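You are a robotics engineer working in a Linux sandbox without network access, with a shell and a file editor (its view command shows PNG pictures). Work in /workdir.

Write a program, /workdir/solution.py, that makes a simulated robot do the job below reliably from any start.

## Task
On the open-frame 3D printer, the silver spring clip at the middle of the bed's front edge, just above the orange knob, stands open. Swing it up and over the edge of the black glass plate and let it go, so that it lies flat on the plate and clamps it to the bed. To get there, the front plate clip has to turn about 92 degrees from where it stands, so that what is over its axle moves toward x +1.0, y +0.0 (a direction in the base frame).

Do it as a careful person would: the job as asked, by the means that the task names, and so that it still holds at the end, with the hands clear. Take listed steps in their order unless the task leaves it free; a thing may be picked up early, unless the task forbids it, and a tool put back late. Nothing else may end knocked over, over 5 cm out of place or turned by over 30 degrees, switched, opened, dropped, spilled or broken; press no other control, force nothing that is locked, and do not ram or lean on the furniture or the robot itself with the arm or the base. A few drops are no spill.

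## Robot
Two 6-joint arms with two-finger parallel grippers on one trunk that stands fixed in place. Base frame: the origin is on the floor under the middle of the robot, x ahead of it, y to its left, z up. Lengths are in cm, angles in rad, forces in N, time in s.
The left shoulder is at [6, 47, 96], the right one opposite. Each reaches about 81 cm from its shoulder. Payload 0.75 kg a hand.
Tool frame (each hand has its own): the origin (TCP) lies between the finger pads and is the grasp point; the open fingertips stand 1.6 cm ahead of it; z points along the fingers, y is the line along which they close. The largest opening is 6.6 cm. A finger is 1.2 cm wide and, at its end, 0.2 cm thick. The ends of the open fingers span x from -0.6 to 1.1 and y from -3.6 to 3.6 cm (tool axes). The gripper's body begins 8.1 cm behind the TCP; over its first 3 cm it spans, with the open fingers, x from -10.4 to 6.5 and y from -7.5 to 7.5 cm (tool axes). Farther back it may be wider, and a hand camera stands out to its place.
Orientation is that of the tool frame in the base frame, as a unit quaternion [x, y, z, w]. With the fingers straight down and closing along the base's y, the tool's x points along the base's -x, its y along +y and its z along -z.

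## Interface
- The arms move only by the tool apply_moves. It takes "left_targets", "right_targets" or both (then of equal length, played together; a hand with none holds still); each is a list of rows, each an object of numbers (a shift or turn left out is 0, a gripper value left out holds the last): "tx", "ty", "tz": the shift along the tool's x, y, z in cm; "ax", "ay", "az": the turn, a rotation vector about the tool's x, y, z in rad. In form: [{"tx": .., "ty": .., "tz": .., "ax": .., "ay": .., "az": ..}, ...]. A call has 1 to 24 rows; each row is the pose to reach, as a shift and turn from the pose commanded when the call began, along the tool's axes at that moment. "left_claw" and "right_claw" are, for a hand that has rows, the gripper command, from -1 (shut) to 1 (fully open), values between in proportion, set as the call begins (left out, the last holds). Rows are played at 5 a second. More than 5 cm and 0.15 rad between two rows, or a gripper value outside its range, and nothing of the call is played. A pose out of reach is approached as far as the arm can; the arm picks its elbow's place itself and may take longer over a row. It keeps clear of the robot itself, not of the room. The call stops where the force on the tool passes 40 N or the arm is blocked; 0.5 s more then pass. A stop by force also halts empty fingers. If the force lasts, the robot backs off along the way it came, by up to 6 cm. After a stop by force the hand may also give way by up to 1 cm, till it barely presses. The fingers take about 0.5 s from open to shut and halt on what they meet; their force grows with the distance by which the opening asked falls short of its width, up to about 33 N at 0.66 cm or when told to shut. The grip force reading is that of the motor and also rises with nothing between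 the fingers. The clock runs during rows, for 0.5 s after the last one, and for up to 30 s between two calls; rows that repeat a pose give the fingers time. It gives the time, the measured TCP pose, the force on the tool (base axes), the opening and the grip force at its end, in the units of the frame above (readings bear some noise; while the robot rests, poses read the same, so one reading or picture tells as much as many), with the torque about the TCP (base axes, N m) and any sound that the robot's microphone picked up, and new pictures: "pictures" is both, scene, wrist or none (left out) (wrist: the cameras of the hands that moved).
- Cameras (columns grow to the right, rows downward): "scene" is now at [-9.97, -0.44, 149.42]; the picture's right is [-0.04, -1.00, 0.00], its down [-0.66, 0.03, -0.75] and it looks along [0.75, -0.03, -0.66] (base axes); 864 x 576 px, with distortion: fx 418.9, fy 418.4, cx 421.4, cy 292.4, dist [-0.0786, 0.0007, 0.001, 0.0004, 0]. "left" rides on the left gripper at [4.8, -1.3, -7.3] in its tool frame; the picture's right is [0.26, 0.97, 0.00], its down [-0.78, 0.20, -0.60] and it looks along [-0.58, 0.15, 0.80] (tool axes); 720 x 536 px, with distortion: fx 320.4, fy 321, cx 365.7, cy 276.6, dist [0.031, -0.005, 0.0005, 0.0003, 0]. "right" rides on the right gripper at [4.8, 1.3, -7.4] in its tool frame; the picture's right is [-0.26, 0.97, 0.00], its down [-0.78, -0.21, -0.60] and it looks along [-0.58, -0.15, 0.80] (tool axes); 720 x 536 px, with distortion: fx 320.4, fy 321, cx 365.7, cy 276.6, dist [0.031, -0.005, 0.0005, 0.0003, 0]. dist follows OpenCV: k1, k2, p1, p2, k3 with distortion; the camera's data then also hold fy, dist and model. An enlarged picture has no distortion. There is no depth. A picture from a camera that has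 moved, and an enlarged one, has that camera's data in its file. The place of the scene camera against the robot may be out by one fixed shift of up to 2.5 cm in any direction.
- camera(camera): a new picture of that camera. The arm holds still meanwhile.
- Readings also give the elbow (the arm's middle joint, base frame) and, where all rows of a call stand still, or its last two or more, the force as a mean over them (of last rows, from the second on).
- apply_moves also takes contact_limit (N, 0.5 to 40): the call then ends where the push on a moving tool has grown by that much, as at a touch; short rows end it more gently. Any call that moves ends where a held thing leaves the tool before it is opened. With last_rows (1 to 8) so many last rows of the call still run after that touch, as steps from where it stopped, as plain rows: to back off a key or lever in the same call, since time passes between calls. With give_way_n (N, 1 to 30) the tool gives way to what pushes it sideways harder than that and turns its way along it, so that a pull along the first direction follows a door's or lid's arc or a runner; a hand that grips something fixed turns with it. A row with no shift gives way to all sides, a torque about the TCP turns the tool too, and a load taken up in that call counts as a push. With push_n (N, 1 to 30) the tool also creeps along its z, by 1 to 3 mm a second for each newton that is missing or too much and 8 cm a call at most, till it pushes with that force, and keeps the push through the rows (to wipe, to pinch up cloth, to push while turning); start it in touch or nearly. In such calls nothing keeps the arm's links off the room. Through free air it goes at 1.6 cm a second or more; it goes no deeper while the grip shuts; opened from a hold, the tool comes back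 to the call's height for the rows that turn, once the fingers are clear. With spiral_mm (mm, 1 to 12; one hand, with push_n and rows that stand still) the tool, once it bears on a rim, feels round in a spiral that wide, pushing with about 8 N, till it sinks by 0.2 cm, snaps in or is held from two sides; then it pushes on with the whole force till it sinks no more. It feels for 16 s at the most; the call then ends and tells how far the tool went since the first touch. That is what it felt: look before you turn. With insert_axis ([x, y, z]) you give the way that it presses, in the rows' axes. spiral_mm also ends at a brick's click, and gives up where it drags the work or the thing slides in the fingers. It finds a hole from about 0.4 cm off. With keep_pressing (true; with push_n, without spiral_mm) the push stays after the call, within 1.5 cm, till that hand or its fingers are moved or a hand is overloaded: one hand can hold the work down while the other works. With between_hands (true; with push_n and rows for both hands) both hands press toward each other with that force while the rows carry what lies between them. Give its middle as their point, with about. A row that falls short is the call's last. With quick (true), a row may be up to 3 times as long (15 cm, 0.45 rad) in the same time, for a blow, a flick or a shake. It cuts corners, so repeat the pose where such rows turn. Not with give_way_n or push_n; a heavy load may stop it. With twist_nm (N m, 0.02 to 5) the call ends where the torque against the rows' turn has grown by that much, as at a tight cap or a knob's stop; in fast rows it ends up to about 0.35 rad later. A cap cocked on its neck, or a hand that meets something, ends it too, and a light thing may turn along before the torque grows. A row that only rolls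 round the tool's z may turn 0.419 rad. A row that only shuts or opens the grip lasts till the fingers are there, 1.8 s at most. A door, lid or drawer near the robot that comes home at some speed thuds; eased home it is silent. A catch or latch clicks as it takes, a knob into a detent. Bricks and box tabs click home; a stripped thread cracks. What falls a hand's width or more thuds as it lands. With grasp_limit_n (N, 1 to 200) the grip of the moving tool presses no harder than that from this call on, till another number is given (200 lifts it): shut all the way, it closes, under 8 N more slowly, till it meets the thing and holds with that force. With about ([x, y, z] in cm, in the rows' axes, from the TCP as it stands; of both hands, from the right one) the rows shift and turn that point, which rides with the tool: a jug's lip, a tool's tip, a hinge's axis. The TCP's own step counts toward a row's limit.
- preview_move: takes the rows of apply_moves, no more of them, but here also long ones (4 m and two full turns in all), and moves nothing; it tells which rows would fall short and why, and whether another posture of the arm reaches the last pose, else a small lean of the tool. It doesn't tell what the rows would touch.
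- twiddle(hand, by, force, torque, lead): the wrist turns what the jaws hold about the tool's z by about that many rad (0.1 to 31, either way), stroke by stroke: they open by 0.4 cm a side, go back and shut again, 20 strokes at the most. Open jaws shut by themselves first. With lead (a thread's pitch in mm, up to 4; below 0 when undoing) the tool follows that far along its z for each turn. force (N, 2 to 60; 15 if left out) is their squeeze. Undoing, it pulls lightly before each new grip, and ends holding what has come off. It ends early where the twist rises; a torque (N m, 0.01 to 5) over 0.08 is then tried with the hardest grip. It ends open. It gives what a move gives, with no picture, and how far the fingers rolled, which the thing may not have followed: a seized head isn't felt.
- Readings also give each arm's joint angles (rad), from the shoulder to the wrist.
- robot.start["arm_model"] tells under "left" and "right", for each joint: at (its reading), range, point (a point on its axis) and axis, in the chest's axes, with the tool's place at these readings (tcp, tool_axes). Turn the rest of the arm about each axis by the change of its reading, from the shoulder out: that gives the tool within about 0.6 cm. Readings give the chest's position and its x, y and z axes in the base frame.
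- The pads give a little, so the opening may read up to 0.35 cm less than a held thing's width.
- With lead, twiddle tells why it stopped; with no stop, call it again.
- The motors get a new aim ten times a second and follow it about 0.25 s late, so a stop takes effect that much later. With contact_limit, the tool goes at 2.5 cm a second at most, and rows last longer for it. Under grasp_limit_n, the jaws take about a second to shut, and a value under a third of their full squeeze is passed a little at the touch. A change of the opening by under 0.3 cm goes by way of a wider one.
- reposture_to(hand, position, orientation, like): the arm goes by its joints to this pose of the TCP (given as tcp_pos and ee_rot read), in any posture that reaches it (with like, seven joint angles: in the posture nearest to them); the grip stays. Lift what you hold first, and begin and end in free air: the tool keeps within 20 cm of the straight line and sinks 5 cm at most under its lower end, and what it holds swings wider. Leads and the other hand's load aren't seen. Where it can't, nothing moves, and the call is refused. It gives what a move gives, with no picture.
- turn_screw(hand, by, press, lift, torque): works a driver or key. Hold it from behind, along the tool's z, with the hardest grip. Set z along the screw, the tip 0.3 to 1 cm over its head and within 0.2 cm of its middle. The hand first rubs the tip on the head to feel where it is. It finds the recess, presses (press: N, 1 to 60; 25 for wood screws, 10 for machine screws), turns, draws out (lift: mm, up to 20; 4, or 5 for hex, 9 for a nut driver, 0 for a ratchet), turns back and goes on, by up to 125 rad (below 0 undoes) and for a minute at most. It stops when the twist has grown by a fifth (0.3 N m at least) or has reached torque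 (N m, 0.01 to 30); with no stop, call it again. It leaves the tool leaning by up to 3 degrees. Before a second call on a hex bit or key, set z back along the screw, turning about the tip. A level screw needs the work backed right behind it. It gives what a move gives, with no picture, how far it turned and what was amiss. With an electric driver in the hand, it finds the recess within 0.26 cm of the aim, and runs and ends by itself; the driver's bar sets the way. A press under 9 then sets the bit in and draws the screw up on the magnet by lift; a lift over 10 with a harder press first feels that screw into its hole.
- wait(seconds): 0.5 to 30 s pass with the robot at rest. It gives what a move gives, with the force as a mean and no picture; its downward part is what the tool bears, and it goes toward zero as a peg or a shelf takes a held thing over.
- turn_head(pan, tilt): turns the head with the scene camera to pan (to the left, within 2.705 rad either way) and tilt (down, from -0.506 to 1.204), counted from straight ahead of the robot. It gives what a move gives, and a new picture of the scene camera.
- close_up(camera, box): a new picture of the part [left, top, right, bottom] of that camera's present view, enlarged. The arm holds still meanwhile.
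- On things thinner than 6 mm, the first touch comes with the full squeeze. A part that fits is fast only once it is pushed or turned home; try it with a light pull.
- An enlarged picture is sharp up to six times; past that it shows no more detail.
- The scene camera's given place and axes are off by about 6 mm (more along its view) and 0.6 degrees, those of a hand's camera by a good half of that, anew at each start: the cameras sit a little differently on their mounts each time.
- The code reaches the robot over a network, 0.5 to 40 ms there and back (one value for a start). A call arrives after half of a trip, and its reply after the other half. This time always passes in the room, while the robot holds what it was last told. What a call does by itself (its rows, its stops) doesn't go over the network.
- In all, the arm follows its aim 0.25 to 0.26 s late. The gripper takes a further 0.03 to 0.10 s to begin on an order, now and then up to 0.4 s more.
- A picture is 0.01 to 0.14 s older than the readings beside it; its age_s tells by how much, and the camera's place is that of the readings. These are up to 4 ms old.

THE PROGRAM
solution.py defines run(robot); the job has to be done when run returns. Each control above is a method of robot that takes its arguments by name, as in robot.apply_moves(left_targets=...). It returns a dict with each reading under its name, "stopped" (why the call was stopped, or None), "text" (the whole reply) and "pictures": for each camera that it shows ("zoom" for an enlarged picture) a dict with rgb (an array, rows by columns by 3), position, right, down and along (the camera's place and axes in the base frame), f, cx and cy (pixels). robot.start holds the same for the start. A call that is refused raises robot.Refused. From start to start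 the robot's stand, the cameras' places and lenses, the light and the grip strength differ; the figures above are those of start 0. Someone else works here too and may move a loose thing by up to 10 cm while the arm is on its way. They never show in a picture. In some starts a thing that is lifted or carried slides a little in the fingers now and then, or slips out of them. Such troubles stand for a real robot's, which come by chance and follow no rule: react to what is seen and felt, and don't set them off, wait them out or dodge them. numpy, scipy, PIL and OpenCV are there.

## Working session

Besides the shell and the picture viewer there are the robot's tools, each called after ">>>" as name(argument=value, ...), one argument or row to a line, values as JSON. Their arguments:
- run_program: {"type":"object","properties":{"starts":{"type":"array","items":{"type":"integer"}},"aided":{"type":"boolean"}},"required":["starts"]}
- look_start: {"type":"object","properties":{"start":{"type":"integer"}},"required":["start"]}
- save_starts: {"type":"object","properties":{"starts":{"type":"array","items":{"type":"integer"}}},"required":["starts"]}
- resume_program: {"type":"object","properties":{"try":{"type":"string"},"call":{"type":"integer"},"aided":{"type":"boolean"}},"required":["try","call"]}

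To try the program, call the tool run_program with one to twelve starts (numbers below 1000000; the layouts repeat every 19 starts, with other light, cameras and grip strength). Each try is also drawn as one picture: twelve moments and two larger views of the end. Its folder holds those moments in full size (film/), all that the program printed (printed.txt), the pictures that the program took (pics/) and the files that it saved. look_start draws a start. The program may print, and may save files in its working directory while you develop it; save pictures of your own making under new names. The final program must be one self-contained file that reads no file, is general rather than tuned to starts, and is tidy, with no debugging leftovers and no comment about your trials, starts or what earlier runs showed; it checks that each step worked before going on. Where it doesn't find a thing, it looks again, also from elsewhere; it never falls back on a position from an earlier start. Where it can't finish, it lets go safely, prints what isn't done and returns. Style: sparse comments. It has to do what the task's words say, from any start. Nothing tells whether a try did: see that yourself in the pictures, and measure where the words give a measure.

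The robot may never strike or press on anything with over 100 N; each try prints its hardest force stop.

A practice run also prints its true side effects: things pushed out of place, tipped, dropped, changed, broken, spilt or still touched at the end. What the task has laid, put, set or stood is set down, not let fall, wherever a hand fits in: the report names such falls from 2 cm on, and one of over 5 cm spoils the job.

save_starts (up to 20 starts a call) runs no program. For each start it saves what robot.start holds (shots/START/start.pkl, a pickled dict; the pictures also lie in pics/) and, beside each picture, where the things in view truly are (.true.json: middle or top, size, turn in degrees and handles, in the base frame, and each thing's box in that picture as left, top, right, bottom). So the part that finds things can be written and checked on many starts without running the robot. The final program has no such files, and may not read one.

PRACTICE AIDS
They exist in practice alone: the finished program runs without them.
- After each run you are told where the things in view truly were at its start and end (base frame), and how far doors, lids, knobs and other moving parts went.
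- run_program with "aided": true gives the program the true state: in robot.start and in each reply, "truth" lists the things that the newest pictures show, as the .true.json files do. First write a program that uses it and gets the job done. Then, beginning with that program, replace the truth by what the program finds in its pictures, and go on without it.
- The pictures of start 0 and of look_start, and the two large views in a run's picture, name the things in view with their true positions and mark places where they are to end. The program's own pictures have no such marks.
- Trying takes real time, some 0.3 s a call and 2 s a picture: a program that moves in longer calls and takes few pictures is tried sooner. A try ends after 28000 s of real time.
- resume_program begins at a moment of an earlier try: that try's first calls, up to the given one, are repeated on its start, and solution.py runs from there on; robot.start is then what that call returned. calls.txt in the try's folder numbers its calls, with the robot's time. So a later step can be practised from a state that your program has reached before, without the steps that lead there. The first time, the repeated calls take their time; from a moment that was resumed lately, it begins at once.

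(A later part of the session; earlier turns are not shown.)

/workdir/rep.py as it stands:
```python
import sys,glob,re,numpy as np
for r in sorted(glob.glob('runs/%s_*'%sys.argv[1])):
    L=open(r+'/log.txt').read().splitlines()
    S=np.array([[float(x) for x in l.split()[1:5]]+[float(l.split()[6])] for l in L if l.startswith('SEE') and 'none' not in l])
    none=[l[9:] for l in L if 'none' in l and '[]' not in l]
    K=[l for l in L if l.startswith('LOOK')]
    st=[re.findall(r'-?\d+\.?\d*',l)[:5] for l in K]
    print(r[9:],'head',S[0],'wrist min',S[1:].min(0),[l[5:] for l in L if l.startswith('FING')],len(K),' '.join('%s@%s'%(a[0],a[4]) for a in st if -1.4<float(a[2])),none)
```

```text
Done: the clip lies flat on the plate and the hand is clear.

start 103: the program ran to its end; ended at 33 s after 27 calls; force stops 0; side effects: none; picture: runs/009_start103/film.png
truly, at the start (base frame, cm): front plate clip middle [46.8, 4.1, 101.9], turned to 92.0 degrees (shut -4.0, open 100.0); enclosed printer door middle [39.1, -49.0, 114.7], turned to 0.0 degrees (shut 0.0, open 115.0); enclosed printer stop key middle [39.1, -62.6, 98.7], slid to -0.0 (shut 0.0, open 0.2); enclosed printer lamp key middle [39.1, -57.8, 98.7], slid to -0.0 (shut 0.0, open 0.2); enclosed printer print key middle [39.1, -53.0, 98.7], slid to -0.0 (shut 0.0, open 0.2); bed belt knob middle [47.3, 3.5, 98.6], turned to 0.0 degrees (shut 0.0, open 720.0); front chamber bed knob middle [47.5, -51.0, 115.6], turned to -0.0 degrees (shut 0.0, open 720.0); front inner levelling wheel middle [51.1, 12.4, 99.2], turned to 0.0 degrees (shut 0.0, open 720.0); front outer levelling wheel middle [51.1, -4.0, 99.2], turned to 0.0 degrees (shut 0.0, open 720.0); enclosed printer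 gantry middle [53.0, -54.1, 127.5], slid to -0.0 (shut -4.5, open 3.5); enclosed printer bed middle [55.5, -51.1, 118.4], slid to 0.0 (shut -3.0, open 13.5); glass build plate middle [59.3, 4.2, 102.0], turned -90.0 degrees; enclosed print head middle [52.9, -49.5, 128.1], slid to 0.0 (shut -8.0, open 5.0); printer bed middle [59.4, 4.1, 101.5], slid to 10.0 (shut -10.0, open 11.0); laptop enter key middle [50.3, 31.1, 93.5], slid to -0.0 (shut 0.0, open 0.2); printer lead plug middle [54.9, 27.0, 92.8], turned 2.0 degrees
truly, at the end (base frame, cm): front plate clip middle [47.1, 4.1, 102.5], turned to -1.5 degrees (shut -4.0, open 100.0); enclosed printer door middle [39.1, -49.0, 114.7], turned to 0.0 degrees (shut 0.0, open 115.0); enclosed printer stop key middle [39.1, -62.6, 98.7], slid to -0.0 (shut 0.0, open 0.2); enclosed printer lamp key middle [39.1, -57.8, 98.7], slid to -0.0 (shut 0.0, open 0.2); enclosed printer print key middle [39.1, -53.0, 98.7], slid to -0.0 (shut 0.0, open 0.2); front chamber bed knob middle [47.5, -51.0, 115.6], turned to -0.0 degrees (shut 0.0, open 720.0); front inner levelling wheel middle [51.1, 12.4, 99.2], turned to 0.0 degrees (shut 0.0, open 720.0); bed belt knob middle [47.3, 3.5, 98.6], turned to 0.0 degrees (shut 0.0, open 720.0); enclosed printer gantry middle [53.0, -54.1, 127.5], slid to -0.0 (shut -4.5, open 3.5); front outer levelling wheel middle [51.1, -4.0, 99.2], turned to 0.0 degrees (shut 0.0, open 720.0); laptop enter key middle [50.3, 31.1, 93.5], slid to -0.0 (shut 0.0, open 0.2); enclosed printer bed middle [55.5, -51.1, 118.4], slid to 0.0 (shut -3.0, open 13.5); enclosed print head middle [52.9, -49.5, 128.1], slid to 0.0 (shut -8.0, open 5.0); glass build plate middle [59.3, 4.2, 102.0], turned -90.0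 degrees; printer bed middle [59.4, 4.1, 101.5], slid to 10.0 (shut -10.0, open 11.0); printer lead plug middle [54.9, 27.0, 92.8], turned 2.0 degrees
truly, parts that move: front plate clip turns from -4 (shut) to 100 (open) degrees: 92 at the start, -1.5 to 92 on the way, -1.5 at the end; enclosed printer door turns from 0 (shut) to 115 (open) degrees: 0 at the start, 0 to 0 on the way, 0 at the end; enclosed printer stop key slides from 0 (shut) to 2 (open) mm: -0 at the start, -0 to -0 on the way, -0 at the end; enclosed printer lamp key slides from 0 (shut) to 2 (open) mm: -0 at the start, -0 to -0 on the way, -0 at the end; enclosed printer print key slides from 0 (shut) to 2 (open) mm: -0 at the start, -0 to -0 on the way, -0 at the end; bed belt knob turns from 0 (shut) to 720 (open) degrees: 0 at the start, 0 to 0 on the way, 0 at the end; front chamber bed knob turns from 0 (shut) to 720 (open) degrees: -0 at the start, -0 to -0 on the way, -0 at the end; front inner levelling wheel turns from 0 (shut) to 720 (open) degrees: 0 at the start, 0 to 0 on the way, 0 at the end
Done: the clip lies flat on the plate and the hand is clear.

start 104: the program ran to its end; ended at 36 s after 29 calls; force stops 0; side effects: none; picture: runs/009_start104/film.png
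truly, at the start (base frame, cm): front plate clip middle [51.8, 4.1, 101.9], turned to 92.0 degrees (shut -4.0, open 100.0); enclosed printer door middle [44.1, -49.0, 114.7], turned to 0.0 degrees (shut 0.0, open 115.0); front chamber bed knob middle [52.5, -51.0, 115.6], turned to -0.0 degrees (shut 0.0, open 720.0); enclosed printer print key middle [44.1, -53.0, 98.7], slid to -0.0 (shut 0.0, open 0.2); enclosed printer lamp key middle [44.1, -57.8, 98.7], slid to -0.0 (shut 0.0, open 0.2); enclosed printer stop key middle [44.1, -62.6, 98.7], slid to -0.0 (shut 0.0, open 0.2); enclosed printer bed middle [60.5, -51.1, 118.4], slid to 0.0 (shut -3.0, open 13.5); bed belt knob middle [52.3, 3.5, 98.6], turned to 0.0 degrees (shut 0.0, open 720.0); enclosed printer middle [65.3, -48.3, 111.8], turned -90.0 degrees; front inner levelling wheel middle [56.1, 12.4, 99.2], turned to 0.0 degrees (shut 0.0, open 720.0); front outer levelling wheel middle [56.1, -4.0, 99.2], turned to 0.0 degrees (shut 0.0, open 720.0); laptop enter key middle [55.3, 31.1, 93.5], slid to -0.0 (shut 0.0, open 0.2); glass build plate middle [64.3, 4.2, 102.0], turned -90.0 degrees; printer bed middle [64.4, 4.1, 101.5], slid to 10.0 (shut -10.0, open 11.0); printer lead plug middle [59.9, 27.0, 92.8], turned 2.0 degrees
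truly, at the end (base frame, cm): front plate clip middle [52.1, 4.1, 102.5], turned to -1.5 degrees (shut -4.0, open 100.0); enclosed printer door middle [44.1, -49.0, 114.7], turned to 0.0 degrees (shut 0.0, open 115.0); front chamber bed knob middle [52.5, -51.0, 115.6], turned to -0.0 degrees (shut 0.0, open 720.0); enclosed printer print key middle [44.1, -53.0, 98.7], slid to -0.0 (shut 0.0, open 0.2); enclosed printer lamp key middle [44.1, -57.8, 98.7], slid to -0.0 (shut 0.0, open 0.2); enclosed printer stop key middle [44.1, -62.6, 98.7], slid to -0.0 (shut 0.0, open 0.2); front inner levelling wheel middle [56.1, 12.4, 99.2], turned to -0.0 degrees (shut 0.0, open 720.0); bed belt knob middle [52.3, 3.5, 98.6], turned to -0.0 degrees (shut 0.0, open 720.0); enclosed printer bed middle [60.5, -51.1, 118.4], slid to 0.0 (shut -3.0, open 13.5); enclosed printer middle [65.3, -48.3, 111.8], turned -90.0 degrees; front outer levelling wheel middle [56.1, -4.0, 99.2], turned to -0.0 degrees (shut 0.0, open 720.0); laptop enter key middle [55.3, 31.1, 93.5], slid to -0.0 (shut 0.0, open 0.2); glass build plate middle [64.3, 4.2, 102.0], turned -90.0 degrees; printer bed middle [64.4, 4.1, 101.5], slid to 10.0 (shut -10.0, open 11.0); printer lead plug middle [59.9, 27.0, 92.8], turned 2.0 degrees; laptop power key middle [60.5, 30.9, 93.5], slid to -0.0 (shut 0.0, open 0.2)
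truly, parts that move: front plate clip turns from -4 (shut) to 100 (open) degrees: 92 at the start, -1.5 to 92 on the way, -1.5 at the end; enclosed printer door turns from 0 (shut) to 115 (open) degrees: 0 at the start, 0 to 0 on the way, 0 at the end; front chamber bed knob turns from 0 (shut) to 720 (open) degrees: -0 at the start, -0 to -0 on the way, -0 at the end; enclosed printer print key slides from 0 (shut) to 2 (open) mm: -0 at the start, -0 to -0 on the way, -0 at the end; enclosed printer lamp key slides from 0 (shut) to 2 (open) mm: -0 at the start, -0 to -0 on the way, -0 at the end; enclosed printer stop key slides from 0 (shut) to 2 (open) mm: -0 at the start, -0 to -0 on the way, -0 at the end; enclosed printer bed slides from -30 (shut) to 135 (open) mm: 0 at the start, 0 to 0 on the way, 0 at the end; bed belt knob turns from 0 (shut) to 720 (open) degrees: 0 at the start, 0 to 0 on the way, -0 at the end
Done: the clip lies flat on the plate and the hand is clear.

start 105: the program ran to its end; ended at 35 s after 29 calls; force stops 0; side effects: none; picture: runs/009_start105/film.png
truly, at the start (base frame, cm): front plate clip middle [51.8, 9.1, 101.9], turned to 92.0 degrees (shut -4.0, open 100.0); enclosed printer door middle [44.1, -44.0, 114.7], turned to 0.0 degrees (shut 0.0, open 115.0); enclosed printer print key middle [44.1, -48.0, 98.7], slid to -0.0 (shut 0.0, open 0.2); front chamber bed knob middle [52.5, -46.0, 115.6], turned to -0.0 degrees (shut 0.0, open 720.0); enclosed printer lamp key middle [44.1, -52.8, 98.7], slid to -0.0 (shut 0.0, open 0.2); enclosed printer stop key middle [44.1, -57.6, 98.7], slid to -0.0 (shut 0.0, open 0.2); bed belt knob middle [52.3, 8.5, 98.6], turned to 0.0 degrees (shut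 0.0, open 720.0); enclosed printer gantry middle [58.0, -49.1, 127.5], slid to -0.0 (shut -4.5, open 3.5); enclosed printer bed middle [60.5, -46.1, 118.4], slid to 0.0 (shut -3.0, open 13.5); front inner levelling wheel middle [56.1, 17.4, 99.2], turned to 0.0 degrees (shut 0.0, open 720.0); enclosed printer middle [65.3, -43.3, 111.8], turned -90.0 degrees; rear inner chamber bed knob middle [63.5, -38.0, 115.6], turned to -0.0 degrees (shut 0.0, open 720.0); front outer levelling wheel middle [56.1, 1.0, 99.2], turned to 0.0 degrees (shut 0.0, open 720.0); glass build plate middle [64.3, 9.2, 102.0], turned -90.0 degrees; clear hood middle [57.5, -40.6, 138.7], turned -90.0 degrees; printer bed middle [64.4, 9.1, 101.5], slid to 10.0 (shut -10.0, open 11.0)
truly, at the end (base frame, cm): front plate clip middle [52.1, 9.1, 102.5], turned to -1.5 degrees (shut -4.0, open 100.0); enclosed printer door middle [44.1, -44.0, 114.7], turned to 0.0 degrees (shut 0.0, open 115.0); enclosed printer print key middle [44.1, -48.0, 98.7], slid to -0.0 (shut 0.0, open 0.2); front chamber bed knob middle [52.5, -46.0, 115.6], turned to -0.0 degrees (shut 0.0, open 720.0); enclosed printer lamp key middle [44.1, -52.8, 98.7], slid to -0.0 (shut 0.0, open 0.2); enclosed printer stop key middle [44.1, -57.6, 98.7], slid to -0.0 (shut 0.0, open 0.2); front inner levelling wheel middle [56.1, 17.4, 99.2], turned to -0.0 degrees (shut 0.0, open 720.0); bed belt knob middle [52.3, 8.5, 98.6], turned to -0.0 degrees (shut 0.0, open 720.0); enclosed printer gantry middle [58.0, -49.1, 127.5], slid to -0.0 (shut -4.5, open 3.5); enclosed printer bed middle [60.5, -46.1, 118.4], slid to 0.0 (shut -3.0, open 13.5); enclosed printer middle [65.3, -43.3, 111.8], turned -90.0 degrees; rear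 inner chamber bed knob middle [63.5, -38.0, 115.6], turned to -0.0 degrees (shut 0.0, open 720.0); laptop enter key middle [55.3, 36.1, 93.5], slid to -0.0 (shut 0.0, open 0.2); front outer levelling wheel middle [56.1, 1.0, 99.2], turned to -0.0 degrees (shut 0.0, open 720.0); glass build plate middle [64.3, 9.2, 102.0], turned -90.0 degrees; printer bed middle [64.4, 9.1, 101.5], slid to 10.0 (shut -10.0, open 11.0)
truly, parts that move: front plate clip turns from -4 (shut) to 100 (open) degrees: 92 at the start, -1.5 to 92 on the way, -1.5 at the end; enclosed printer door turns from 0 (shut) to 115 (open) degrees: 0 at the start, 0 to 0 on the way, 0 at the end; enclosed printer print key slides from 0 (shut) to 2 (open) mm: -0 at the start, -0 to -0 on the way, -0 at the end; front chamber bed knob turns from 0 (shut) to 720 (open) degrees: -0 at the start, -0 to -0 on the way, -0 at the end; enclosed printer lamp key slides from 0 (shut) to 2 (open) mm: -0 at the start, -0 to -0 on the way, -0 at the end; enclosed printer stop key slides from 0 (shut) to 2 (open) mm: -0 at the start, -0 to -0 on the way, -0 at the end; bed belt knob turns from 0 (shut) to 720 (open) degrees: 0 at the start, 0 to 0 on the way, -0 at the end; enclosed printer gantry slides from -45 (shut) to 35 (open) mm: -0 at the start, -0 to -0 on the way, -0 at the end
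Done: the clip lies flat on the plate and the hand is clear.

start 106: the program ran to its end; ended at 36 s after 30 calls; force stops 0; side effects: none; picture: runs/009_start106/film.png
truly, at the start (base frame, cm): front plate clip middle [46.8, 4.1, 101.9], turned to 92.0 degrees (shut -4.0, open 100.0); bed belt knob middle [47.3, 3.5, 98.6], turned to 0.0 degrees (shut 0.0, open 720.0); front inner levelling wheel middle [51.1, 12.4, 99.2], turned to 0.0 degrees (shut 0.0, open 720.0); front outer levelling wheel middle [51.1, -4.0, 99.2], turned to 0.0 degrees (shut 0.0, open 720.0); glass build plate middle [59.3, 4.2, 102.0], turned -90.0 degrees; printer bed middle [59.4, 4.1, 101.5], slid to 10.0 (shut -10.0, open 11.0); printer stop key middle [56.7, -14.8, 95.4], slid to -0.0 (shut 0.0, open 0.2); printer mode dial middle [57.5, -17.5, 96.4], turned to 0.0 degrees (shut -80.0, open 80.0); printer go key middle [56.7, -20.2, 95.4], slid to -0.0 (shut 0.0, open 0.2); laptop enter key middle [50.3, 31.1, 93.5], slid to -0.0 (shut 0.0, open 0.2); printer lead plug middle [54.9, 26.9, 92.8], turned 2.0 degrees; enclosed printer door middle [39.1, -49.1, 114.7], turned to 0.0 degrees (shut 0.0, open 115.0); print head middle [65.5, 2.2, 106.9], slid to 0.0 (shut -11.5, open 8.5); laptop power key middle [55.5, 30.9, 93.5], slid to -0.0 (shut 0.0, open 0.2); laptop p key middle [52.1, 36.1, 93.5], slid to -0.0 (shut 0.0, open 0.2); filament tube middle [69.6, 5.2, 116.1]
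truly, at the end (base frame, cm): front plate clip middle [47.1, 4.1, 102.5], turned to -1.5 degrees (shut -4.0, open 100.0); front inner levelling wheel middle [51.1, 12.4, 99.2], turned to -0.0 degrees (shut 0.0, open 720.0); bed belt knob middle [47.3, 3.5, 98.6], turned to -0.0 degrees (shut 0.0, open 720.0); front outer levelling wheel middle [51.1, -4.0, 99.2], turned to -0.0 degrees (shut 0.0, open 720.0); laptop enter key middle [50.3, 31.1, 93.5], slid to -0.0 (shut 0.0, open 0.2); glass build plate middle [59.3, 4.2, 102.0], turned -90.0 degrees; printer stop key middle [56.7, -14.8, 95.4], slid to -0.0 (shut 0.0, open 0.2); printer bed middle [59.4, 4.1, 101.5], slid to 10.0 (shut -10.0, open 11.0); printer mode dial middle [57.5, -17.5, 96.4], turned to 0.0 degrees (shut -80.0, open 80.0); printer lead plug middle [54.9, 26.9, 92.8], turned 2.0 degrees; printer go key middle [56.7, -20.2, 95.4], slid to -0.0 (shut 0.0, open 0.2); laptop p key middle [52.1, 36.1, 93.5], slid to -0.0 (shut 0.0, open 0.2); laptop power key middle [55.5, 30.9, 93.5], slid to -0.0 (shut 0.0, open 0.2); enclosed printer door middle [39.1, -49.1, 114.7], turned to 0.0 degrees (shut 0.0, open 115.0); laptop middle [47.2, 43.1, 92.8], turned -88.0 degrees; print head middle [65.5, 2.2, 106.9], slid to 0.0 (shut -11.5, open 8.5)
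truly, parts that move: front plate clip turns from -4 (shut) to 100 (open) degrees: 92 at the start, -1.5 to 92 on the way, -1.5 at the end; bed belt knob turns from 0 (shut) to 720 (open) degrees: 0 at the start, 0 to 0 on the way, -0 at the end; front inner levelling wheel turns from 0 (shut) to 720 (open) degrees: 0 at the start, 0 to 0 on the way, -0 at the end; front outer levelling wheel turns from 0 (shut) to 720 (open) degrees: 0 at the start, 0 to 0 on the way, -0 at the end; printer bed slides from -100 (shut) to 110 (open) mm: 100 at the start, 100 to 100 on the way, 100 at the end; printer stop key slides from 0 (shut) to 2 (open) mm: -0 at the start, -0 to -0 on the way, -0 at the end; printer mode dial turns from -80 (shut) to 80 (open) degrees: 0 at the start, 0 to 0 on the way, 0 at the end; printer go key slides from 0 (shut) to 2 (open) mm: -0 at the start, -0 to -0 on the way, -0 at the end
Done: the clip lies flat on the plate and the hand is clear.

start 107: the program ran to its end; ended at 34 s after 28 calls; force stops 0; side effects: none; picture: runs/009_start107/film.png
truly, at the start (base frame, cm): front plate clip middle [51.8, 4.1, 101.9], turned to 92.0 degrees (shut -4.0, open 100.0); enclosed printer door middle [44.1, -49.0, 114.7], turned to 0.0 degrees (shut 0.0, open 115.0); front chamber bed knob middle [52.5, -51.0, 115.6], turned to -0.0 degrees (shut 0.0, open 720.0); enclosed printer print key middle [44.1, -53.0, 98.7], slid to -0.0 (shut 0.0, open 0.2); enclosed printer lamp key middle [44.1, -57.8, 98.7], slid to -0.0 (shut 0.0, open 0.2); enclosed printer stop key middle [44.1, -62.6, 98.7], slid to -0.0 (shut 0.0, open 0.2); enclosed print head middle [57.9, -49.5, 128.1], slid to 0.0 (shut -8.0, open 5.0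); enclosed printer bed middle [60.5, -51.1, 118.4], slid to 0.0 (shut -3.0, open 13.5); enclosed printer gantry middle [58.0, -54.1, 127.5], slid to -0.0 (shut -4.5, open 3.5); rear inner chamber bed knob middle [63.5, -43.0, 115.6], turned to -0.0 degrees (shut 0.0, open 720.0); bed belt knob middle [52.3, 3.5, 98.6], turned to 0.0 degrees (shut 0.0, open 720.0); enclosed printer middle [65.3, -48.3, 111.8], turned -90.0 degrees; front inner levelling wheel middle [56.1, 12.4, 99.2], turned to 0.0 degrees (shut 0.0, open 720.0); clear hood middle [57.5, -45.6, 138.7], turned -90.0 degrees; cable sleeve middle [60.9, -40.4, 137.8]; front outer levelling wheel middle [56.1, -4.0, 99.2], turned to 0.0 degrees (shut 0.0, open 720.0)
truly, at the end (base frame, cm): front plate clip middle [52.1, 4.1, 102.5], turned to -1.5 degrees (shut -4.0, open 100.0); enclosed printer door middle [44.1, -49.0, 114.7], turned to 0.0 degrees (shut 0.0, open 115.0); front chamber bed knob middle [52.5, -51.0, 115.6], turned to -0.0 degrees (shut 0.0, open 720.0); enclosed printer print key middle [44.1, -53.0, 98.7], slid to -0.0 (shut 0.0, open 0.2); enclosed printer lamp key middle [44.1, -57.8, 98.7], slid to -0.0 (shut 0.0, open 0.2); enclosed printer stop key middle [44.1, -62.6, 98.7], slid to -0.0 (shut 0.0, open 0.2); front inner levelling wheel middle [56.1, 12.4, 99.2], turned to -0.0 degrees (shut 0.0, open 720.0); bed belt knob middle [52.3, 3.5, 98.6], turned to -0.0 degrees (shut 0.0, open 720.0); enclosed print head middle [57.9, -49.5, 128.1], slid to 0.0 (shut -8.0, open 5.0); enclosed printer bed middle [60.5, -51.1, 118.4], slid to 0.0 (shut -3.0, open 13.5); enclosed printer gantry middle [58.0, -54.1, 127.5], slid to -0.0 (shut -4.5, open 3.5); rear inner chamber bed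 knob middle [63.5, -43.0, 115.6], turned to -0.0 degrees (shut 0.0, open 720.0); enclosed printer middle [65.3, -48.3, 111.8], turned -90.0 degrees; front outer levelling wheel middle [56.1, -4.0, 99.2], turned to -0.0 degrees (shut 0.0, open 720.0); laptop enter key middle [55.3, 31.1, 93.5], slid to -0.0 (shut 0.0, open 0.2); glass build plate middle [64.3, 4.2, 102.0], turned -90.0 degrees
truly, parts that move: front plate clip turns from -4 (shut) to 100 (open) degrees: 92 at the start, -1.5 to 92 on the way, -1.5 at the end; enclosed printer door turns from 0 (shut) to 115 (open) degrees: 0 at the start, 0 to 0 on the way, 0 at the end; front chamber bed knob turns from 0 (shut) to 720 (open) degrees: -0 at the start, -0 to -0 on the way, -0 at the end; enclosed printer print key slides from 0 (shut) to 2 (open) mm: -0 at the start, -0 to -0 on the way, -0 at the end; enclosed printer lamp key slides from 0 (shut) to 2 (open) mm: -0 at the start, -0 to -0 on the way, -0 at the end; enclosed printer stop key slides from 0 (shut) to 2 (open) mm: -0 at the start, -0 to -0 on the way, -0 at the end; enclosed print head slides from -80 (shut) to 50 (open) mm: 0 at the start, 0 to 0 on the way, 0 at the end; enclosed printer bed slides from -30 (shut) to 135 (open) mm: 0 at the start, 0 to 0 on the way, 0 at the end
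Done: the clip lies flat on the plate and the hand is clear.

start 108: the program ran to its end; ended at 33 s after 27 calls; force stops 0; side effects: none; picture: runs/009_start108/film.png
truly, at the start (base frame, cm): front plate clip middle [56.8, 4.1, 101.9], turned to 92.0 degrees (shut -4.0, open 100.0); enclosed printer door middle [49.1, -49.0, 114.7], turned to 0.0 degrees (shut 0.0, open 115.0); enclosed printer print key middle [49.1, -53.0, 98.7], slid to -0.0 (shut 0.0, open 0.2); enclosed printer lamp key middle [49.1, -57.8, 98.7], slid to -0.0 (shut 0.0, open 0.2); front chamber bed knob middle [57.5, -51.0, 115.6], turned to -0.0 degrees (shut 0.0, open 720.0); enclosed printer stop key middle [49.1, -62.6, 98.7], slid to -0.0 (shut 0.0, open 0.2); enclosed print head middle [62.9, -49.5, 128.1], slid to 0.0 (shut -8.0, open 5.0); enclosed printer gantry middle [63.0, -54.1, 127.5], slid to -0.0 (shut -4.5, open 3.5); enclosed printer bed middle [65.5, -51.1, 118.4], slid to 0.0 (shut -3.0, open 13.5); bed belt knob middle [57.3, 3.5, 98.6], turned to 0.0 degrees (shut 0.0, open 720.0); front inner levelling wheel middle [61.1, 12.4, 99.2], turned to 0.0 degrees (shut 0.0, open 720.0); enclosed printer middle [70.3, -48.3, 111.8], turned -90.0 degrees; front outer levelling wheel middle [61.1, -4.0, 99.2], turned to 0.0 degrees (shut 0.0, open 720.0); clear hood middle [62.5, -45.6, 138.7], turned -90.0 degrees; cable sleeve middle [65.9, -40.4, 137.8]
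truly, at the end (base frame, cm): front plate clip middle [57.1, 4.1, 102.5], turned to -1.5 degrees (shut -4.0, open 100.0); enclosed printer door middle [49.1, -49.0, 114.7], turned to 0.0 degrees (shut 0.0, open 115.0); enclosed printer print key middle [49.1, -53.0, 98.7], slid to -0.0 (shut 0.0, open 0.2); enclosed printer lamp key middle [49.1, -57.8, 98.7], slid to -0.0 (shut 0.0, open 0.2); front chamber bed knob middle [57.5, -51.0, 115.6], turned to -0.0 degrees (shut 0.0, open 720.0); enclosed printer stop key middle [49.1, -62.6, 98.7], slid to -0.0 (shut 0.0, open 0.2); front inner levelling wheel middle [61.1, 12.4, 99.2], turned to 0.0 degrees (shut 0.0, open 720.0); bed belt knob middle [57.3, 3.5, 98.6], turned to 0.0 degrees (shut 0.0, open 720.0); enclosed print head middle [62.9, -49.5, 128.1], slid to 0.0 (shut -8.0, open 5.0); enclosed printer gantry middle [63.0, -54.1, 127.5], slid to -0.0 (shut -4.5, open 3.5); enclosed printer bed middle [65.5, -51.1, 118.4], slid to 0.0 (shut -3.0, open 13.5); front outer levelling wheel middle [61.1, -4.0, 99.2], turned to 0.0 degrees (shut 0.0, open 720.0); laptop enter key middle [60.3, 31.1, 93.5], slid to -0.0 (shut 0.0, open 0.2); glass build plate middle [69.3, 4.2, 102.0], turned -90.0 degrees; printer bed middle [69.4, 4.1, 101.5], slid to 10.0 (shut -10.0, open 11.0); printer lead plug middle [64.9, 27.0, 92.8], turned 2.0 degrees
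truly, parts that move: front plate clip turns from -4 (shut) to 100 (open) degrees: 92 at the start, -1.5 to 92 on the way, -1.5 at the end; enclosed printer door turns from 0 (shut) to 115 (open) degrees: 0 at the start, 0 to 0 on the way, 0 at the end; enclosed printer print key slides from 0 (shut) to 2 (open) mm: -0 at the start, -0 to -0 on the way, -0 at the end; enclosed printer lamp key slides from 0 (shut) to 2 (open) mm: -0 at the start, -0 to -0 on the way, -0 at the end; front chamber bed knob turns from 0 (shut) to 720 (open) degrees: -0 at the start, -0 to -0 on the way, -0 at the end; enclosed printer stop key slides from 0 (shut) to 2 (open) mm: -0 at the start, -0 to -0 on the way, -0 at the end; enclosed print head slides from -80 (shut) to 50 (open) mm: 0 at the start, 0 to 0 on the way, 0 at the end; enclosed printer gantry slides from -45 (shut) to 35 (open) mm: -0 at the start, -0 to -0 on the way, -0 at the end
Done: the clip lies flat on the plate and the hand is clear.

start 109: the program ran to its end; ended at 35 s after 28 calls; force stops 0; side effects: none; picture: runs/009_start109/film.png
truly, at the start (base frame, cm): front plate clip middle [46.8, 4.1, 101.9], turned to 92.0 degrees (shut -4.0, open 100.0); bed belt knob middle [47.3, 3.5, 98.6], turned to 0.0 degrees (shut 0.0, open 720.0); front outer levelling wheel middle [51.1, -4.0, 99.2], turned to 0.0 degrees (shut 0.0, open 720.0); front inner levelling wheel middle [51.1, 12.4, 99.2], turned to 0.0 degrees (shut 0.0, open 720.0); printer stop key middle [56.7, -14.8, 95.4], slid to -0.0 (shut 0.0, open 0.2); printer mode dial middle [57.5, -17.5, 96.4], turned to 0.0 degrees (shut -80.0, open 80.0); glass build plate middle [59.3, 4.2, 102.0], turned -90.0 degrees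; printer bed middle [59.4, 4.1, 101.5], slid to 10.0 (shut -10.0, open 11.0); printer go key middle [56.7, -20.2, 95.4], slid to -0.0 (shut 0.0, open 0.2); laptop enter key middle [50.3, 31.1, 93.5], slid to -0.0 (shut 0.0, open 0.2); printer lead plug middle [54.9, 26.9, 92.8], turned 2.0 degrees; enclosed printer door middle [39.1, -49.1, 114.7], turned to 0.0 degrees (shut 0.0, open 115.0); print head middle [65.5, 2.2, 106.9], slid to 0.0 (shut -11.5, open 8.5); laptop power key middle [55.5, 30.9, 93.5], slid to -0.0 (shut 0.0, open 0.2); laptop p key middle [52.1, 36.1, 93.5], slid to -0.0 (shut 0.0, open 0.2); printer tool drawer middle [62.4, -0.9, 94.1], slid to 0.0 (shut 0.0, open 9.5)
truly, at the end (base frame, cm): front plate clip middle [47.1, 4.1, 102.5], turned to -1.5 degrees (shut -4.0, open 100.0); front inner levelling wheel middle [51.1, 12.4, 99.2], turned to -0.0 degrees (shut 0.0, open 720.0); front outer levelling wheel middle [51.1, -4.0, 99.2], turned to -0.0 degrees (shut 0.0, open 720.0); bed belt knob middle [47.3, 3.5, 98.6], turned to 0.0 degrees (shut 0.0, open 720.0); laptop enter key middle [50.3, 31.1, 93.5], slid to -0.0 (shut 0.0, open 0.2); printer stop key middle [56.7, -14.8, 95.4], slid to -0.0 (shut 0.0, open 0.2); printer mode dial middle [57.5, -17.5, 96.4], turned to 0.0 degrees (shut -80.0, open 80.0); glass build plate middle [59.3, 4.2, 102.0], turned -90.0 degrees; printer go key middle [56.7, -20.2, 95.4], slid to -0.0 (shut 0.0, open 0.2); printer bed middle [59.4, 4.1, 101.5], slid to 10.0 (shut -10.0, open 11.0); printer lead plug middle [54.9, 26.9, 92.8], turned 2.0 degrees; laptop power key middle [55.5, 30.9, 93.5], slid to -0.0 (shut 0.0, open 0.2); laptop p key middle [52.1, 36.1, 93.5], slid to -0.0 (shut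 0.0, open 0.2); enclosed printer door middle [39.1, -49.1, 114.7], turned to 0.0 degrees (shut 0.0, open 115.0); print head middle [65.5, 2.2, 106.9], slid to 0.0 (shut -11.5, open 8.5); laptop middle [47.2, 43.1, 92.8], turned -88.0 degrees
truly, parts that move: front plate clip turns from -4 (shut) to 100 (open) degrees: 92 at the start, -1.5 to 92 on the way, -1.5 at the end; bed belt knob turns from 0 (shut) to 720 (open) degrees: 0 at the start, 0 to 0 on the way, 0 at the end; front outer levelling wheel turns from 0 (shut) to 720 (open) degrees: 0 at the start, 0 to 0 on the way, -0 at the end; front inner levelling wheel turns from 0 (shut) to 720 (open) degrees: 0 at the start, 0 to 0 on the way, -0 at the end; printer stop key slides from 0 (shut) to 2 (open) mm: -0 at the start, -0 to -0 on the way, -0 at the end; printer mode dial turns from -80 (shut) to 80 (open) degrees: 0 at the start, 0 to 0 on the way, 0 at the end; printer bed slides from -100 (shut) to 110 (open) mm: 100 at the start, 100 to 100 on the way, 100 at the end; printer go key slides from 0 (shut) to 2 (open) mm: -0 at the start, -0 to -0 on the way, -0 at the end
Done: the clip lies flat on the plate and the hand is clear.

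start 110: the program ran to its end; ended at 36 s after 30 calls; force stops 0; side effects: none; picture: runs/009_start110/film.png
truly, at the start (base frame, cm): front plate clip middle [51.8, 4.1, 101.9], turned to 92.0 degrees (shut -4.0, open 100.0); bed belt knob middle [52.3, 3.5, 98.6], turned to 0.0 degrees (shut 0.0, open 720.0); front outer levelling wheel middle [56.1, -4.0, 99.2], turned to 0.0 degrees (shut 0.0, open 720.0); front inner levelling wheel middle [56.1, 12.4, 99.2], turned to 0.0 degrees (shut 0.0, open 720.0); printer stop key middle [61.7, -14.8, 95.4], slid to -0.0 (shut 0.0, open 0.2); printer mode dial middle [62.5, -17.5, 96.4], turned to 0.0 degrees (shut -80.0, open 80.0); glass build plate middle [64.3, 4.2, 102.0], turned -90.0 degrees; printer bed middle [64.4, 4.1, 101.5], slid to 10.0 (shut -10.0, open 11.0); printer go key middle [61.7, -20.2, 95.4], slid to -0.0 (shut 0.0, open 0.2); laptop enter key middle [55.3, 31.1, 93.5], slid to -0.0 (shut 0.0, open 0.2); enclosed printer door middle [44.1, -49.0, 114.7], turned to 0.0 degrees (shut 0.0, open 115.0); printer lead plug middle [59.9, 27.0, 92.8], turned 2.0 degrees
truly, at the end (base frame, cm): front plate clip middle [52.1, 4.1, 102.5], turned to -1.5 degrees (shut -4.0, open 100.0); front inner levelling wheel middle [56.1, 12.4, 99.2], turned to 0.0 degrees (shut 0.0, open 720.0); bed belt knob middle [52.3, 3.5, 98.6], turned to 0.0 degrees (shut 0.0, open 720.0); front outer levelling wheel middle [56.1, -4.0, 99.2], turned to 0.0 degrees (shut 0.0, open 720.0); laptop enter key middle [55.3, 31.1, 93.5], slid to -0.0 (shut 0.0, open 0.2); glass build plate middle [64.3, 4.2, 102.0], turned -90.0 degrees; printer bed middle [64.4, 4.1, 101.5], slid to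 10.0 (shut -10.0, open 11.0); printer lead plug middle [59.9, 27.0, 92.8], turned 2.0 degrees; laptop power key middle [60.5, 30.9, 93.5], slid to -0.0 (shut 0.0, open 0.2); laptop p key middle [57.1, 36.2, 93.5], slid to -0.0 (shut 0.0, open 0.2); printer stop key middle [61.7, -14.8, 95.4], slid to -0.0 (shut 0.0, open 0.2); print head middle [70.5, 2.2, 106.9], slid to 0.0 (shut -11.5, open 8.5); laptop middle [52.2, 43.1, 92.8], turned -88.0 degrees; printer mode dial middle [62.5, -17.5, 96.4], turned to -0.0 degrees (shut -80.0, open 80.0); printer go key middle [61.7, -20.2, 95.4], slid to -0.0 (shut 0.0, open 0.2); filament tube middle [74.6, 5.3, 116.1]
truly, parts that move: front plate clip turns from -4 (shut) to 100 (open) degrees: 92 at the start, -1.5 to 92 on the way, -1.5 at the end; bed belt knob turns from 0 (shut) to 720 (open) degrees: 0 at the start, 0 to 0 on the way, 0 at the end; front outer levelling wheel turns from 0 (shut) to 720 (open) degrees: 0 at the start, 0 to 0 on the way, 0 at the end; front inner levelling wheel turns from 0 (shut) to 720 (open) degrees: 0 at the start, 0 to 0 on the way, 0 at the end; printer stop key slides from 0 (shut) to 2 (open) mm: -0 at the start, -0 to -0 on the way, -0 at the end; printer mode dial turns from -80 (shut) to 80 (open) degrees: 0 at the start, 0 to 0 on the way, -0 at the end; printer bed slides from -100 (shut) to 110 (open) mm: 100 at the start, 100 to 100 on the way, 100 at the end; printer go key slides from 0 (shut) to 2 (open) mm: -0 at the start, -0 to -0 on the way, -0 at the end
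Done: the clip lies flat on the plate and the hand is clear.

start 111: the program ran to its end; ended at 36 s after 30 calls; force stops 0; side effects: none; picture: runs/009_start111/film.png
truly, at the start (base frame, cm): front plate clip middle [56.8, 4.1, 101.9], turned to 92.0 degrees (shut -4.0, open 100.0); bed belt knob middle [57.3, 3.5, 98.6], turned to 0.0 degrees (shut 0.0, open 720.0); front outer levelling wheel middle [61.1, -4.0, 99.2], turned to 0.0 degrees (shut 0.0, open 720.0); front inner levelling wheel middle [61.1, 12.4, 99.2], turned to 0.0 degrees (shut 0.0, open 720.0); enclosed printer door middle [49.1, -49.0, 114.7], turned to 0.0 degrees (shut 0.0, open 115.0)
truly, at the end (base frame, cm): front plate clip middle [57.1, 4.1, 102.5], turned to -1.5 degrees (shut -4.0, open 100.0); front inner levelling wheel middle [61.1, 12.4, 99.2], turned to -0.0 degrees (shut 0.0, open 720.0); bed belt knob middle [57.3, 3.5, 98.6], turned to 0.0 degrees (shut 0.0, open 720.0); front outer levelling wheel middle [61.1, -4.0, 99.2], turned to -0.0 degrees (shut 0.0, open 720.0); laptop enter key middle [60.3, 31.1, 93.5], slid to -0.0 (shut 0.0, open 0.2); glass build plate middle [69.3, 4.2, 102.0], turned -90.0 degrees; printer bed middle [69.4, 4.1, 101.5], slid to 10.0 (shut -10.0, open 11.0); printer lead plug middle [64.9, 27.0, 92.8], turned 2.0 degrees; laptop power key middle [65.5, 30.9, 93.5], slid to -0.0 (shut 0.0, open 0.2); laptop p key middle [62.1, 36.2, 93.5], slid to -0.0 (shut 0.0, open 0.2); print head middle [75.5, 2.2, 106.9], slid to 0.0 (shut -11.5, open 8.5); laptop middle [57.2, 43.1, 92.8], turned -88.0 degrees; filament tube middle [79.6, 5.3, 116.1]; enclosed printer door middle [49.1, -49.0, 114.7], turned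 to 0.0 degrees (shut 0.0, open 115.0); printer gantry middle [81.8, 13.7, 108.2], slid to -0.03 (shut -0.6, open 21.5)
truly, parts that move: front plate clip turns from -4 (shut) to 100 (open) degrees: 92 at the start, -1.5 to 92 on the way, -1.5 at the end; bed belt knob turns from 0 (shut) to 720 (open) degrees: 0 at the start, 0 to 0 on the way, 0 at the end; front outer levelling wheel turns from 0 (shut) to 720 (open) degrees: 0 at the start, 0 to 0 on the way, -0 at the end; front inner levelling wheel turns from 0 (shut) to 720 (open) degrees: 0 at the start, 0 to 0 on the way, -0 at the end; enclosed printer door turns from 0 (shut) to 115 (open) degrees: 0 at the start, 0 to 0 on the way, 0 at the end; printer bed slides from -100 (shut) to 110 (open) mm: 100 at the start, 100 to 100 on the way, 100 at the end; laptop enter key slides from 0 (shut) to 2 (open) mm: -0 at the start, -0 to -0 on the way, -0 at the end; laptop power key slides from 0 (shut) to 2 (open) mm: -0 at the start, -0 to -0 on the way, -0 at the end
Done: the clip lies flat on the plate and the hand is clear.
```

```bash
cd /workdir && python3 rep.py 009
```

```text
start100 head [0.84 0.87 0.97 0.96 0.48] wrist min [0.69 0.81 0.93 0.75 0.04] ['0.86 0.84 0.96 0.95'] 9 89@0.79 70@0.95 58@0.90 -1@0.37 []
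start101 head [0.89 0.88 0.95 0.7  0.09] wrist min [0.63 0.82 0.93 0.66 0.5 ] ['0.71 0.73 0.95 0.90'] 9 90@0.94 74@0.96 50@0.68 -1@0.40 []
start102 head [0.85 0.87 0.96 0.75 0.04] wrist min [0.75 0.83 0.94 0.84 0.28] ['0.91 0.84 0.96 0.91'] 10 91@0.72 72@0.90 57@0.76 39@0.62 -2@0.31 []
start103 head [0.86 0.88 0.79 0.77 0.49] wrist min [0.76 0.85 0.95 0.83 0.3 ] ['0.87 0.90 0.97 0.96'] 9 91@0.84 68@0.92 51@0.72 -2@0.52 []
start104 head [0.82 0.85 0.97 0.88 0.38] wrist min [0.66 0.81 0.92 0.79 0.47] ['0.80 0.84 0.95 0.95'] 10 91@0.86 76@0.94 54@0.79 36@0.62 -1@0.34 []
start105 head [0.86 0.87 0.97 0.87 0.42] wrist min [0.75 0.82 0.93 0.82 0.02] ['0.88 0.76 0.96 0.94'] 9 91@0.92 69@0.99 47@0.71 -2@0.42 ['[0.14 0.72 0.07 0.06]', '[0.13 0.81 0.07 0.05]']
start106 head [0.87 0.86 0.83 0.78 0.55] wrist min [0.68 0.82 0.93 0.77 0.38] ['0.82 0.87 0.96 0.97'] 10 91@0.86 73@0.95 50@0.82 31@0.67 -2@0.73 []
start107 head [0.88 0.88 0.85 0.73 0.47] wrist min [0.73 0.82 0.94 0.85 0.43] ['0.86 0.87 0.96 0.95'] 9 90@0.93 71@1.08 42@0.66 -1@0.39 []
start108 head [0.88 0.86 0.84 0.69 0.38] wrist min [0.74 0.84 0.95 0.87 0.33] ['0.92 0.84 0.97 0.87'] 9 88@0.70 68@0.88 59@0.87 -2@0.48 []
start109 head [0.87 0.87 0.95 0.8  0.51] wrist min [0.75 0.83 0.94 0.76 0.34] ['0.85 0.88 0.96 0.96'] 9 91@0.83 75@0.98 60@0.97 1@0.41 []
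start110 head [0.86 0.88 0.71 0.57 0.47] wrist min [0.65 0.84 0.94 0.8  0.06] ['0.85 0.86 0.96 0.95'] 10 90@0.90 82@0.91 54@0.75 45@0.71 -1@0.32 []
start111 head [0.88 0.87 0.97 0.88 0.5 ] wrist min [0.78 0.85 0.94 0.78 0.33] ['0.80 0.82 0.96 0.96'] 10 91@0.84 71@0.85 56@0.77 44@0.67 -1@0.32 ['[0.51 0.66 0.14 0.11]']
```

```bash
cd /workdir && for s in 100 105 110; do echo == $s; grep -n -A1 'lead 0\.[01]' runs/009_start$s/log.txt; done; echo; grep LOOK runs/009_start107/log.txt; grep LOOK runs/009_start109/log.txt | tail -3; cat runs/009_*/log.txt | grep LOOK | awk '{print $NF}' | tr -d j | awk -F/ '{r=$1/$2; if(r>m){m=$1/$2; l=$0}} END{print "worst jump",l}'; sed -n '/^class Hand/,$p' core.py
```

```text
== 100
3:SEE 0.81 0.85 0.96 0.75 lead 0.04 [ 47.3   2.9 102.6] 91
4-SEE 0.84 0.84 0.96 0.89 lead 4.36 [ 47.2   2.7 102.7] 92
== 105
5:SEE 0.83 0.87 0.97 0.82 lead 0.02 [ 50.8   8.5 102.7] 91
6-SEE 0.87 0.86 0.96 0.93 lead 4.50 [ 50.9   9.1 102.4] 91
== 110
4:SEE 0.83 0.88 0.97 0.85 lead 0.06 [ 52.7   5.  102.1] 92
5-SEE 0.86 0.86 0.97 0.92 lead 4.47 [ 52.8   4.4 102.1] 92

LOOK 91 s-0.02 (-9.29 1.99 7.82) e(-0.29 -0.01 0.82) j0.47/15.0
LOOK 91 s-0.01 (-5.14 0.32 1.69) e(-0.28 0.32 -0.37) j0.23/1.7
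LOOK 90 s0.02 (-2.88 -0.03 1.69) e(0.08 -0.03 0.27) j0.05/0.9
LOOK 90 s0.03 (-1.86 0.18 0.95) e(-0.00 0.18 -0.10) j0.05/0.8
LOOK 90 s0.03 (-1.28 -0.26 0.93) e(-0.02 -0.26 0.07) j0.04/0.7
LOOK 71 s0.06 (-0.11 -0.03 1.08) e(-0.06 -0.03 0.30) j0.04/0.9
LOOK 42 s0.03 (0.32 0.02 0.66) e(0.07 0.02 -0.07) j0.04/0.9
LOOK -1 s0.04 (0.51 0.05 0.39) e(-0.01 0.05 -0.19) j0.01/0.9
LOOK -1 s-0.01 (-5.70 0.59 7.38) e(0.30 -0.41 -0.62) j0.23/3.0
LOOK 60 s0.02 (0.41 -0.11 0.97) e(0.16 -0.11 0.22) j0.03/0.9
LOOK 1 s0.02 (0.48 0.00 0.41) e(-0.03 0.00 -0.18) j0.03/0.9
LOOK -1 s-0.02 (-5.73 0.80 7.56) e(0.27 -0.20 -0.44) j0.41/3.0
worst jump 0.75/1.8
class Hand:
    def __init__(self, robot, side):
        self.robot, self.side = robot, side
        self.read(robot.start)
        self.commanded = self.axes
        self.mount = np.eye(3), np.zeros(3)

    def read(self, reply):
        self.position = np.array(reply[self.side + "_tcp_pos"], float)
        self.axes = Rotation.from_quat(reply[self.side + "_ee_rot"]).as_matrix()
        self.width = reply[self.side + "_gripper_width"]

    def placed(self, points):
        """Points of the hand in the base frame, as its own camera sees them."""
        rotation, offset = self.mount
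        return (points @ rotation.T + offset) @ self.axes.T + self.position

    def play(self, rows, **options):
        keys = ("tx", "ty", "tz", "ax", "ay", "az")
        options["targets"] = [dict(zip(keys, map(float, row))) for row in rows]
        reply = self.robot.apply_moves(**{f"{self.side}_{k}": v for k, v in options.items()})
        self.read(reply)
        if reply["stopped"]:
            self.commanded = self.axes
            raise Trouble(f"the arm was stopped ({reply['stopped']})")

    def shift(self, by, axes=None, pace=2.5):
        """Moves the fingertips by a base-frame vector, turning the tool about them."""
        axes = self.commanded if axes is None else axes
        way = (by + (self.commanded - axes) @ TIP) @ self.commanded
        spin = Rotation.from_matrix(self.commanded.T @ axes).as_rotvec()
        count = min(int(max(np.linalg.norm(way) / pace, np.linalg.norm(spin) / 0.1)) + 1, 23)
        shares = np.append(np.arange(1, count + 1) / count, 1)
        previous, self.commanded = self.commanded, axes
        try:
            self.play(np.outer(shares, np.append(way, spin)))
        except self.robot.Refused:
            self.commanded = previous
            raise

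    def grip(self, claw):
        self.play(np.zeros((5, 6)), claw=claw)
        if self.width < 6.3 if claw > 0 else self.width > 0.4:
            raise Trouble("the fingers did not open and shut freely")

    def offset(self, clip):
        """Where the fingertips are in the clip frame."""
        return (self.placed(TIP) - clip.axle) @ clip.axes

    def go(self, clip, place, axes=None, pace=2.5):
        self.shift(place - self.offset(clip), axes, pace)

    def rise(self, clip):
        """Lifts the fingertips above the clip's tab, which stands up once the clip is down."""
        for _ in range(3):
            if self.offset(clip)[2] > 2.5:
                return
            self.shift(LIFT)
        raise Trouble("the hand did not come up from the clip")

    def shot(self, box):
        reply = self.robot.close_up(camera=self.side, box=box)
        return View(reply["pictures"]["zoom"]), self.position, self.axes

    def sight(self, view, known, gap):
        fingers = [view.pixels(view.to_camera(self.placed(finger(side, gap, 6))))
                   for side in (-1, 1)]
        return see_clip(view, 0.06, known, fingers)

    def look(self, known, within):
        """Sees the clip anew; it has to be within that distance of the last sighting."""
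        for box in (WORK_BOX, WIDE_BOX):
            clip = self.sight(self.shot(box)[0], known, GAP_SHUT)
            if clip and np.linalg.norm(clip.axle - known.axle) < within:
                return clip
        raise Trouble("the hand camera lost sight of the clip")


def spot_clip(robot, camera, tilt):
    """Enlarges each orange blob in front of the robot until one has the clip above it."""
    view = View(robot.camera(camera=camera)["pictures"][camera])
    blobs = [(pixel, place[2], view.to_base(place)) for pixel, place in orange_knobs(view, 2)]
    blobs = [(np.linalg.norm(at - SHOULDER), pixel, depth) for pixel, depth, at in blobs
             if at[0] > 20 and np.linalg.norm(at - SHOULDER) < 120]
    for _, pixel, depth in sorted(blobs, key=lambda blob: blob[0])[:10]:
        half = view.size / 2 * np.clip(36 * view.f / depth / view.size[0], 0.2, 0.6)
        middle = np.clip(pixel, half, view.size - half)
        box = [int(edge) for edge in np.append(middle - half, middle + half)]
        clip = see_clip(View(robot.close_up(camera=camera, box=box)["pictures"]["zoom"]), tilt)
        if clip:
            return clip
    return None


def search(robot, hands):
    clip = spot_clip(robot, "scene", 0.015)
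    if clip:
        return clip
    for hand, outward in zip(hands, (1, -1)):
        if outward * hand.position[1] < 25:
            hand.shift(np.array([-2, 10 * outward, 2]))
    for pan in (0, 0.5, -0.5):
        robot.turn_head(pan=pan, tilt=0.7)
        clip = spot_clip(robot, "scene", 0.015)
        if clip:
            return clip
    clip = spot_clip(robot, "left", 0.06) or spot_clip(robot, "right", 0.06)
    if not clip:
        raise Trouble("the clip was not found")
    return clip


def ready_fingers(hand, clip, place):
    """Finds the fingers against the bench in front of the printer and leaves them shut."""
    hand.go(clip, place, aim(75, -15))
    hand.grip(1)
    opened = hand.shot(FINGER_BOX)
    hand.grip(-1)
    hand.mount = see_fingers(opened, hand.shot(FINGER_BOX))
    return hand.sight(opened[0], clip, GAP_OPEN) or clip


def line_up(hand, clip):
    """Brings the fingertips just in front of the leaf. Going one way only keeps the lag even."""
    hinge = swing(min(clip.angle, OPEN))
    for gap in (4.5, 2.6, 1.5, 0.9, 0.7, 0.6, 0.5, 0.5):
        place = hinge @ (PUSH_POINT + [0, 0, gap]) + [0, 0, 0.35 * (gap - 0.4)]
        way = np.linalg.norm(place - hand.offset(clip))
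        hand.go(clip, place, pace=1.0)
        clip = hand.look(clip, 0.6 + 0.15 * way)
        along, across, _ = (hand.offset(clip) - place) @ hinge
        if gap < 1 and abs(along) < 0.17 and abs(across) < 0.4:
            return clip
    raise Trouble("the fingertips could not be lined up with the clip")


def swing_over(hand, clip):
    """Leads the leaf along its arc in short strokes until its spring takes it down."""
    slide = clip.slide
    for goal in np.arange(clip.angle - STROKE, -2 * STROKE, -STROKE):
        hand.go(clip, swing(max(goal, 0)) @ PUSH_POINT, pace=0.3)
        clip = hand.look(clip, 0.9)
        if clip.angle < FLAT:
            return clip
        if clip.slide - slide > 0.25:
            raise Trouble("the bed gave way instead of the clip")
    raise Trouble("the clip did not go down on the plate")


def close_clip(hand, clip):
    """Ends with the hand clear of the printer, whatever happens."""
    try:
        hand.go(clip, LOOKOUT, aim(45, -30))
        clip = hand.look(clip, 15)
        if clip.angle < FLAT:
            return
        clip = swing_over(hand, line_up(hand, clip))
        hand.rise(clip)
        hand.go(clip, CHECKPOINT)
        clip = hand.look(clip, 3)
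        if clip.angle > FLAT:
            raise Trouble("the clip did not stay flat on the plate")
    finally:
        hand.rise(clip)
        hand.go(clip, PARK)


def run(robot):
    hands = Hand(robot, "left"), Hand(robot, "right")
    for place in FINGER_SPOTS:
        try:
            clip = ready_fingers(hands[0], search(robot, hands), place)
            close_clip(hands[0], clip)
        except (Trouble, robot.Refused) as trouble:
            print(f"Attempt given up: {trouble}.")
        else:
            print("Done: the clip lies flat on the plate and the hand is clear.")
            return
    print("Not done: the front plate clip was not seen to lie flat on the plate.")
```

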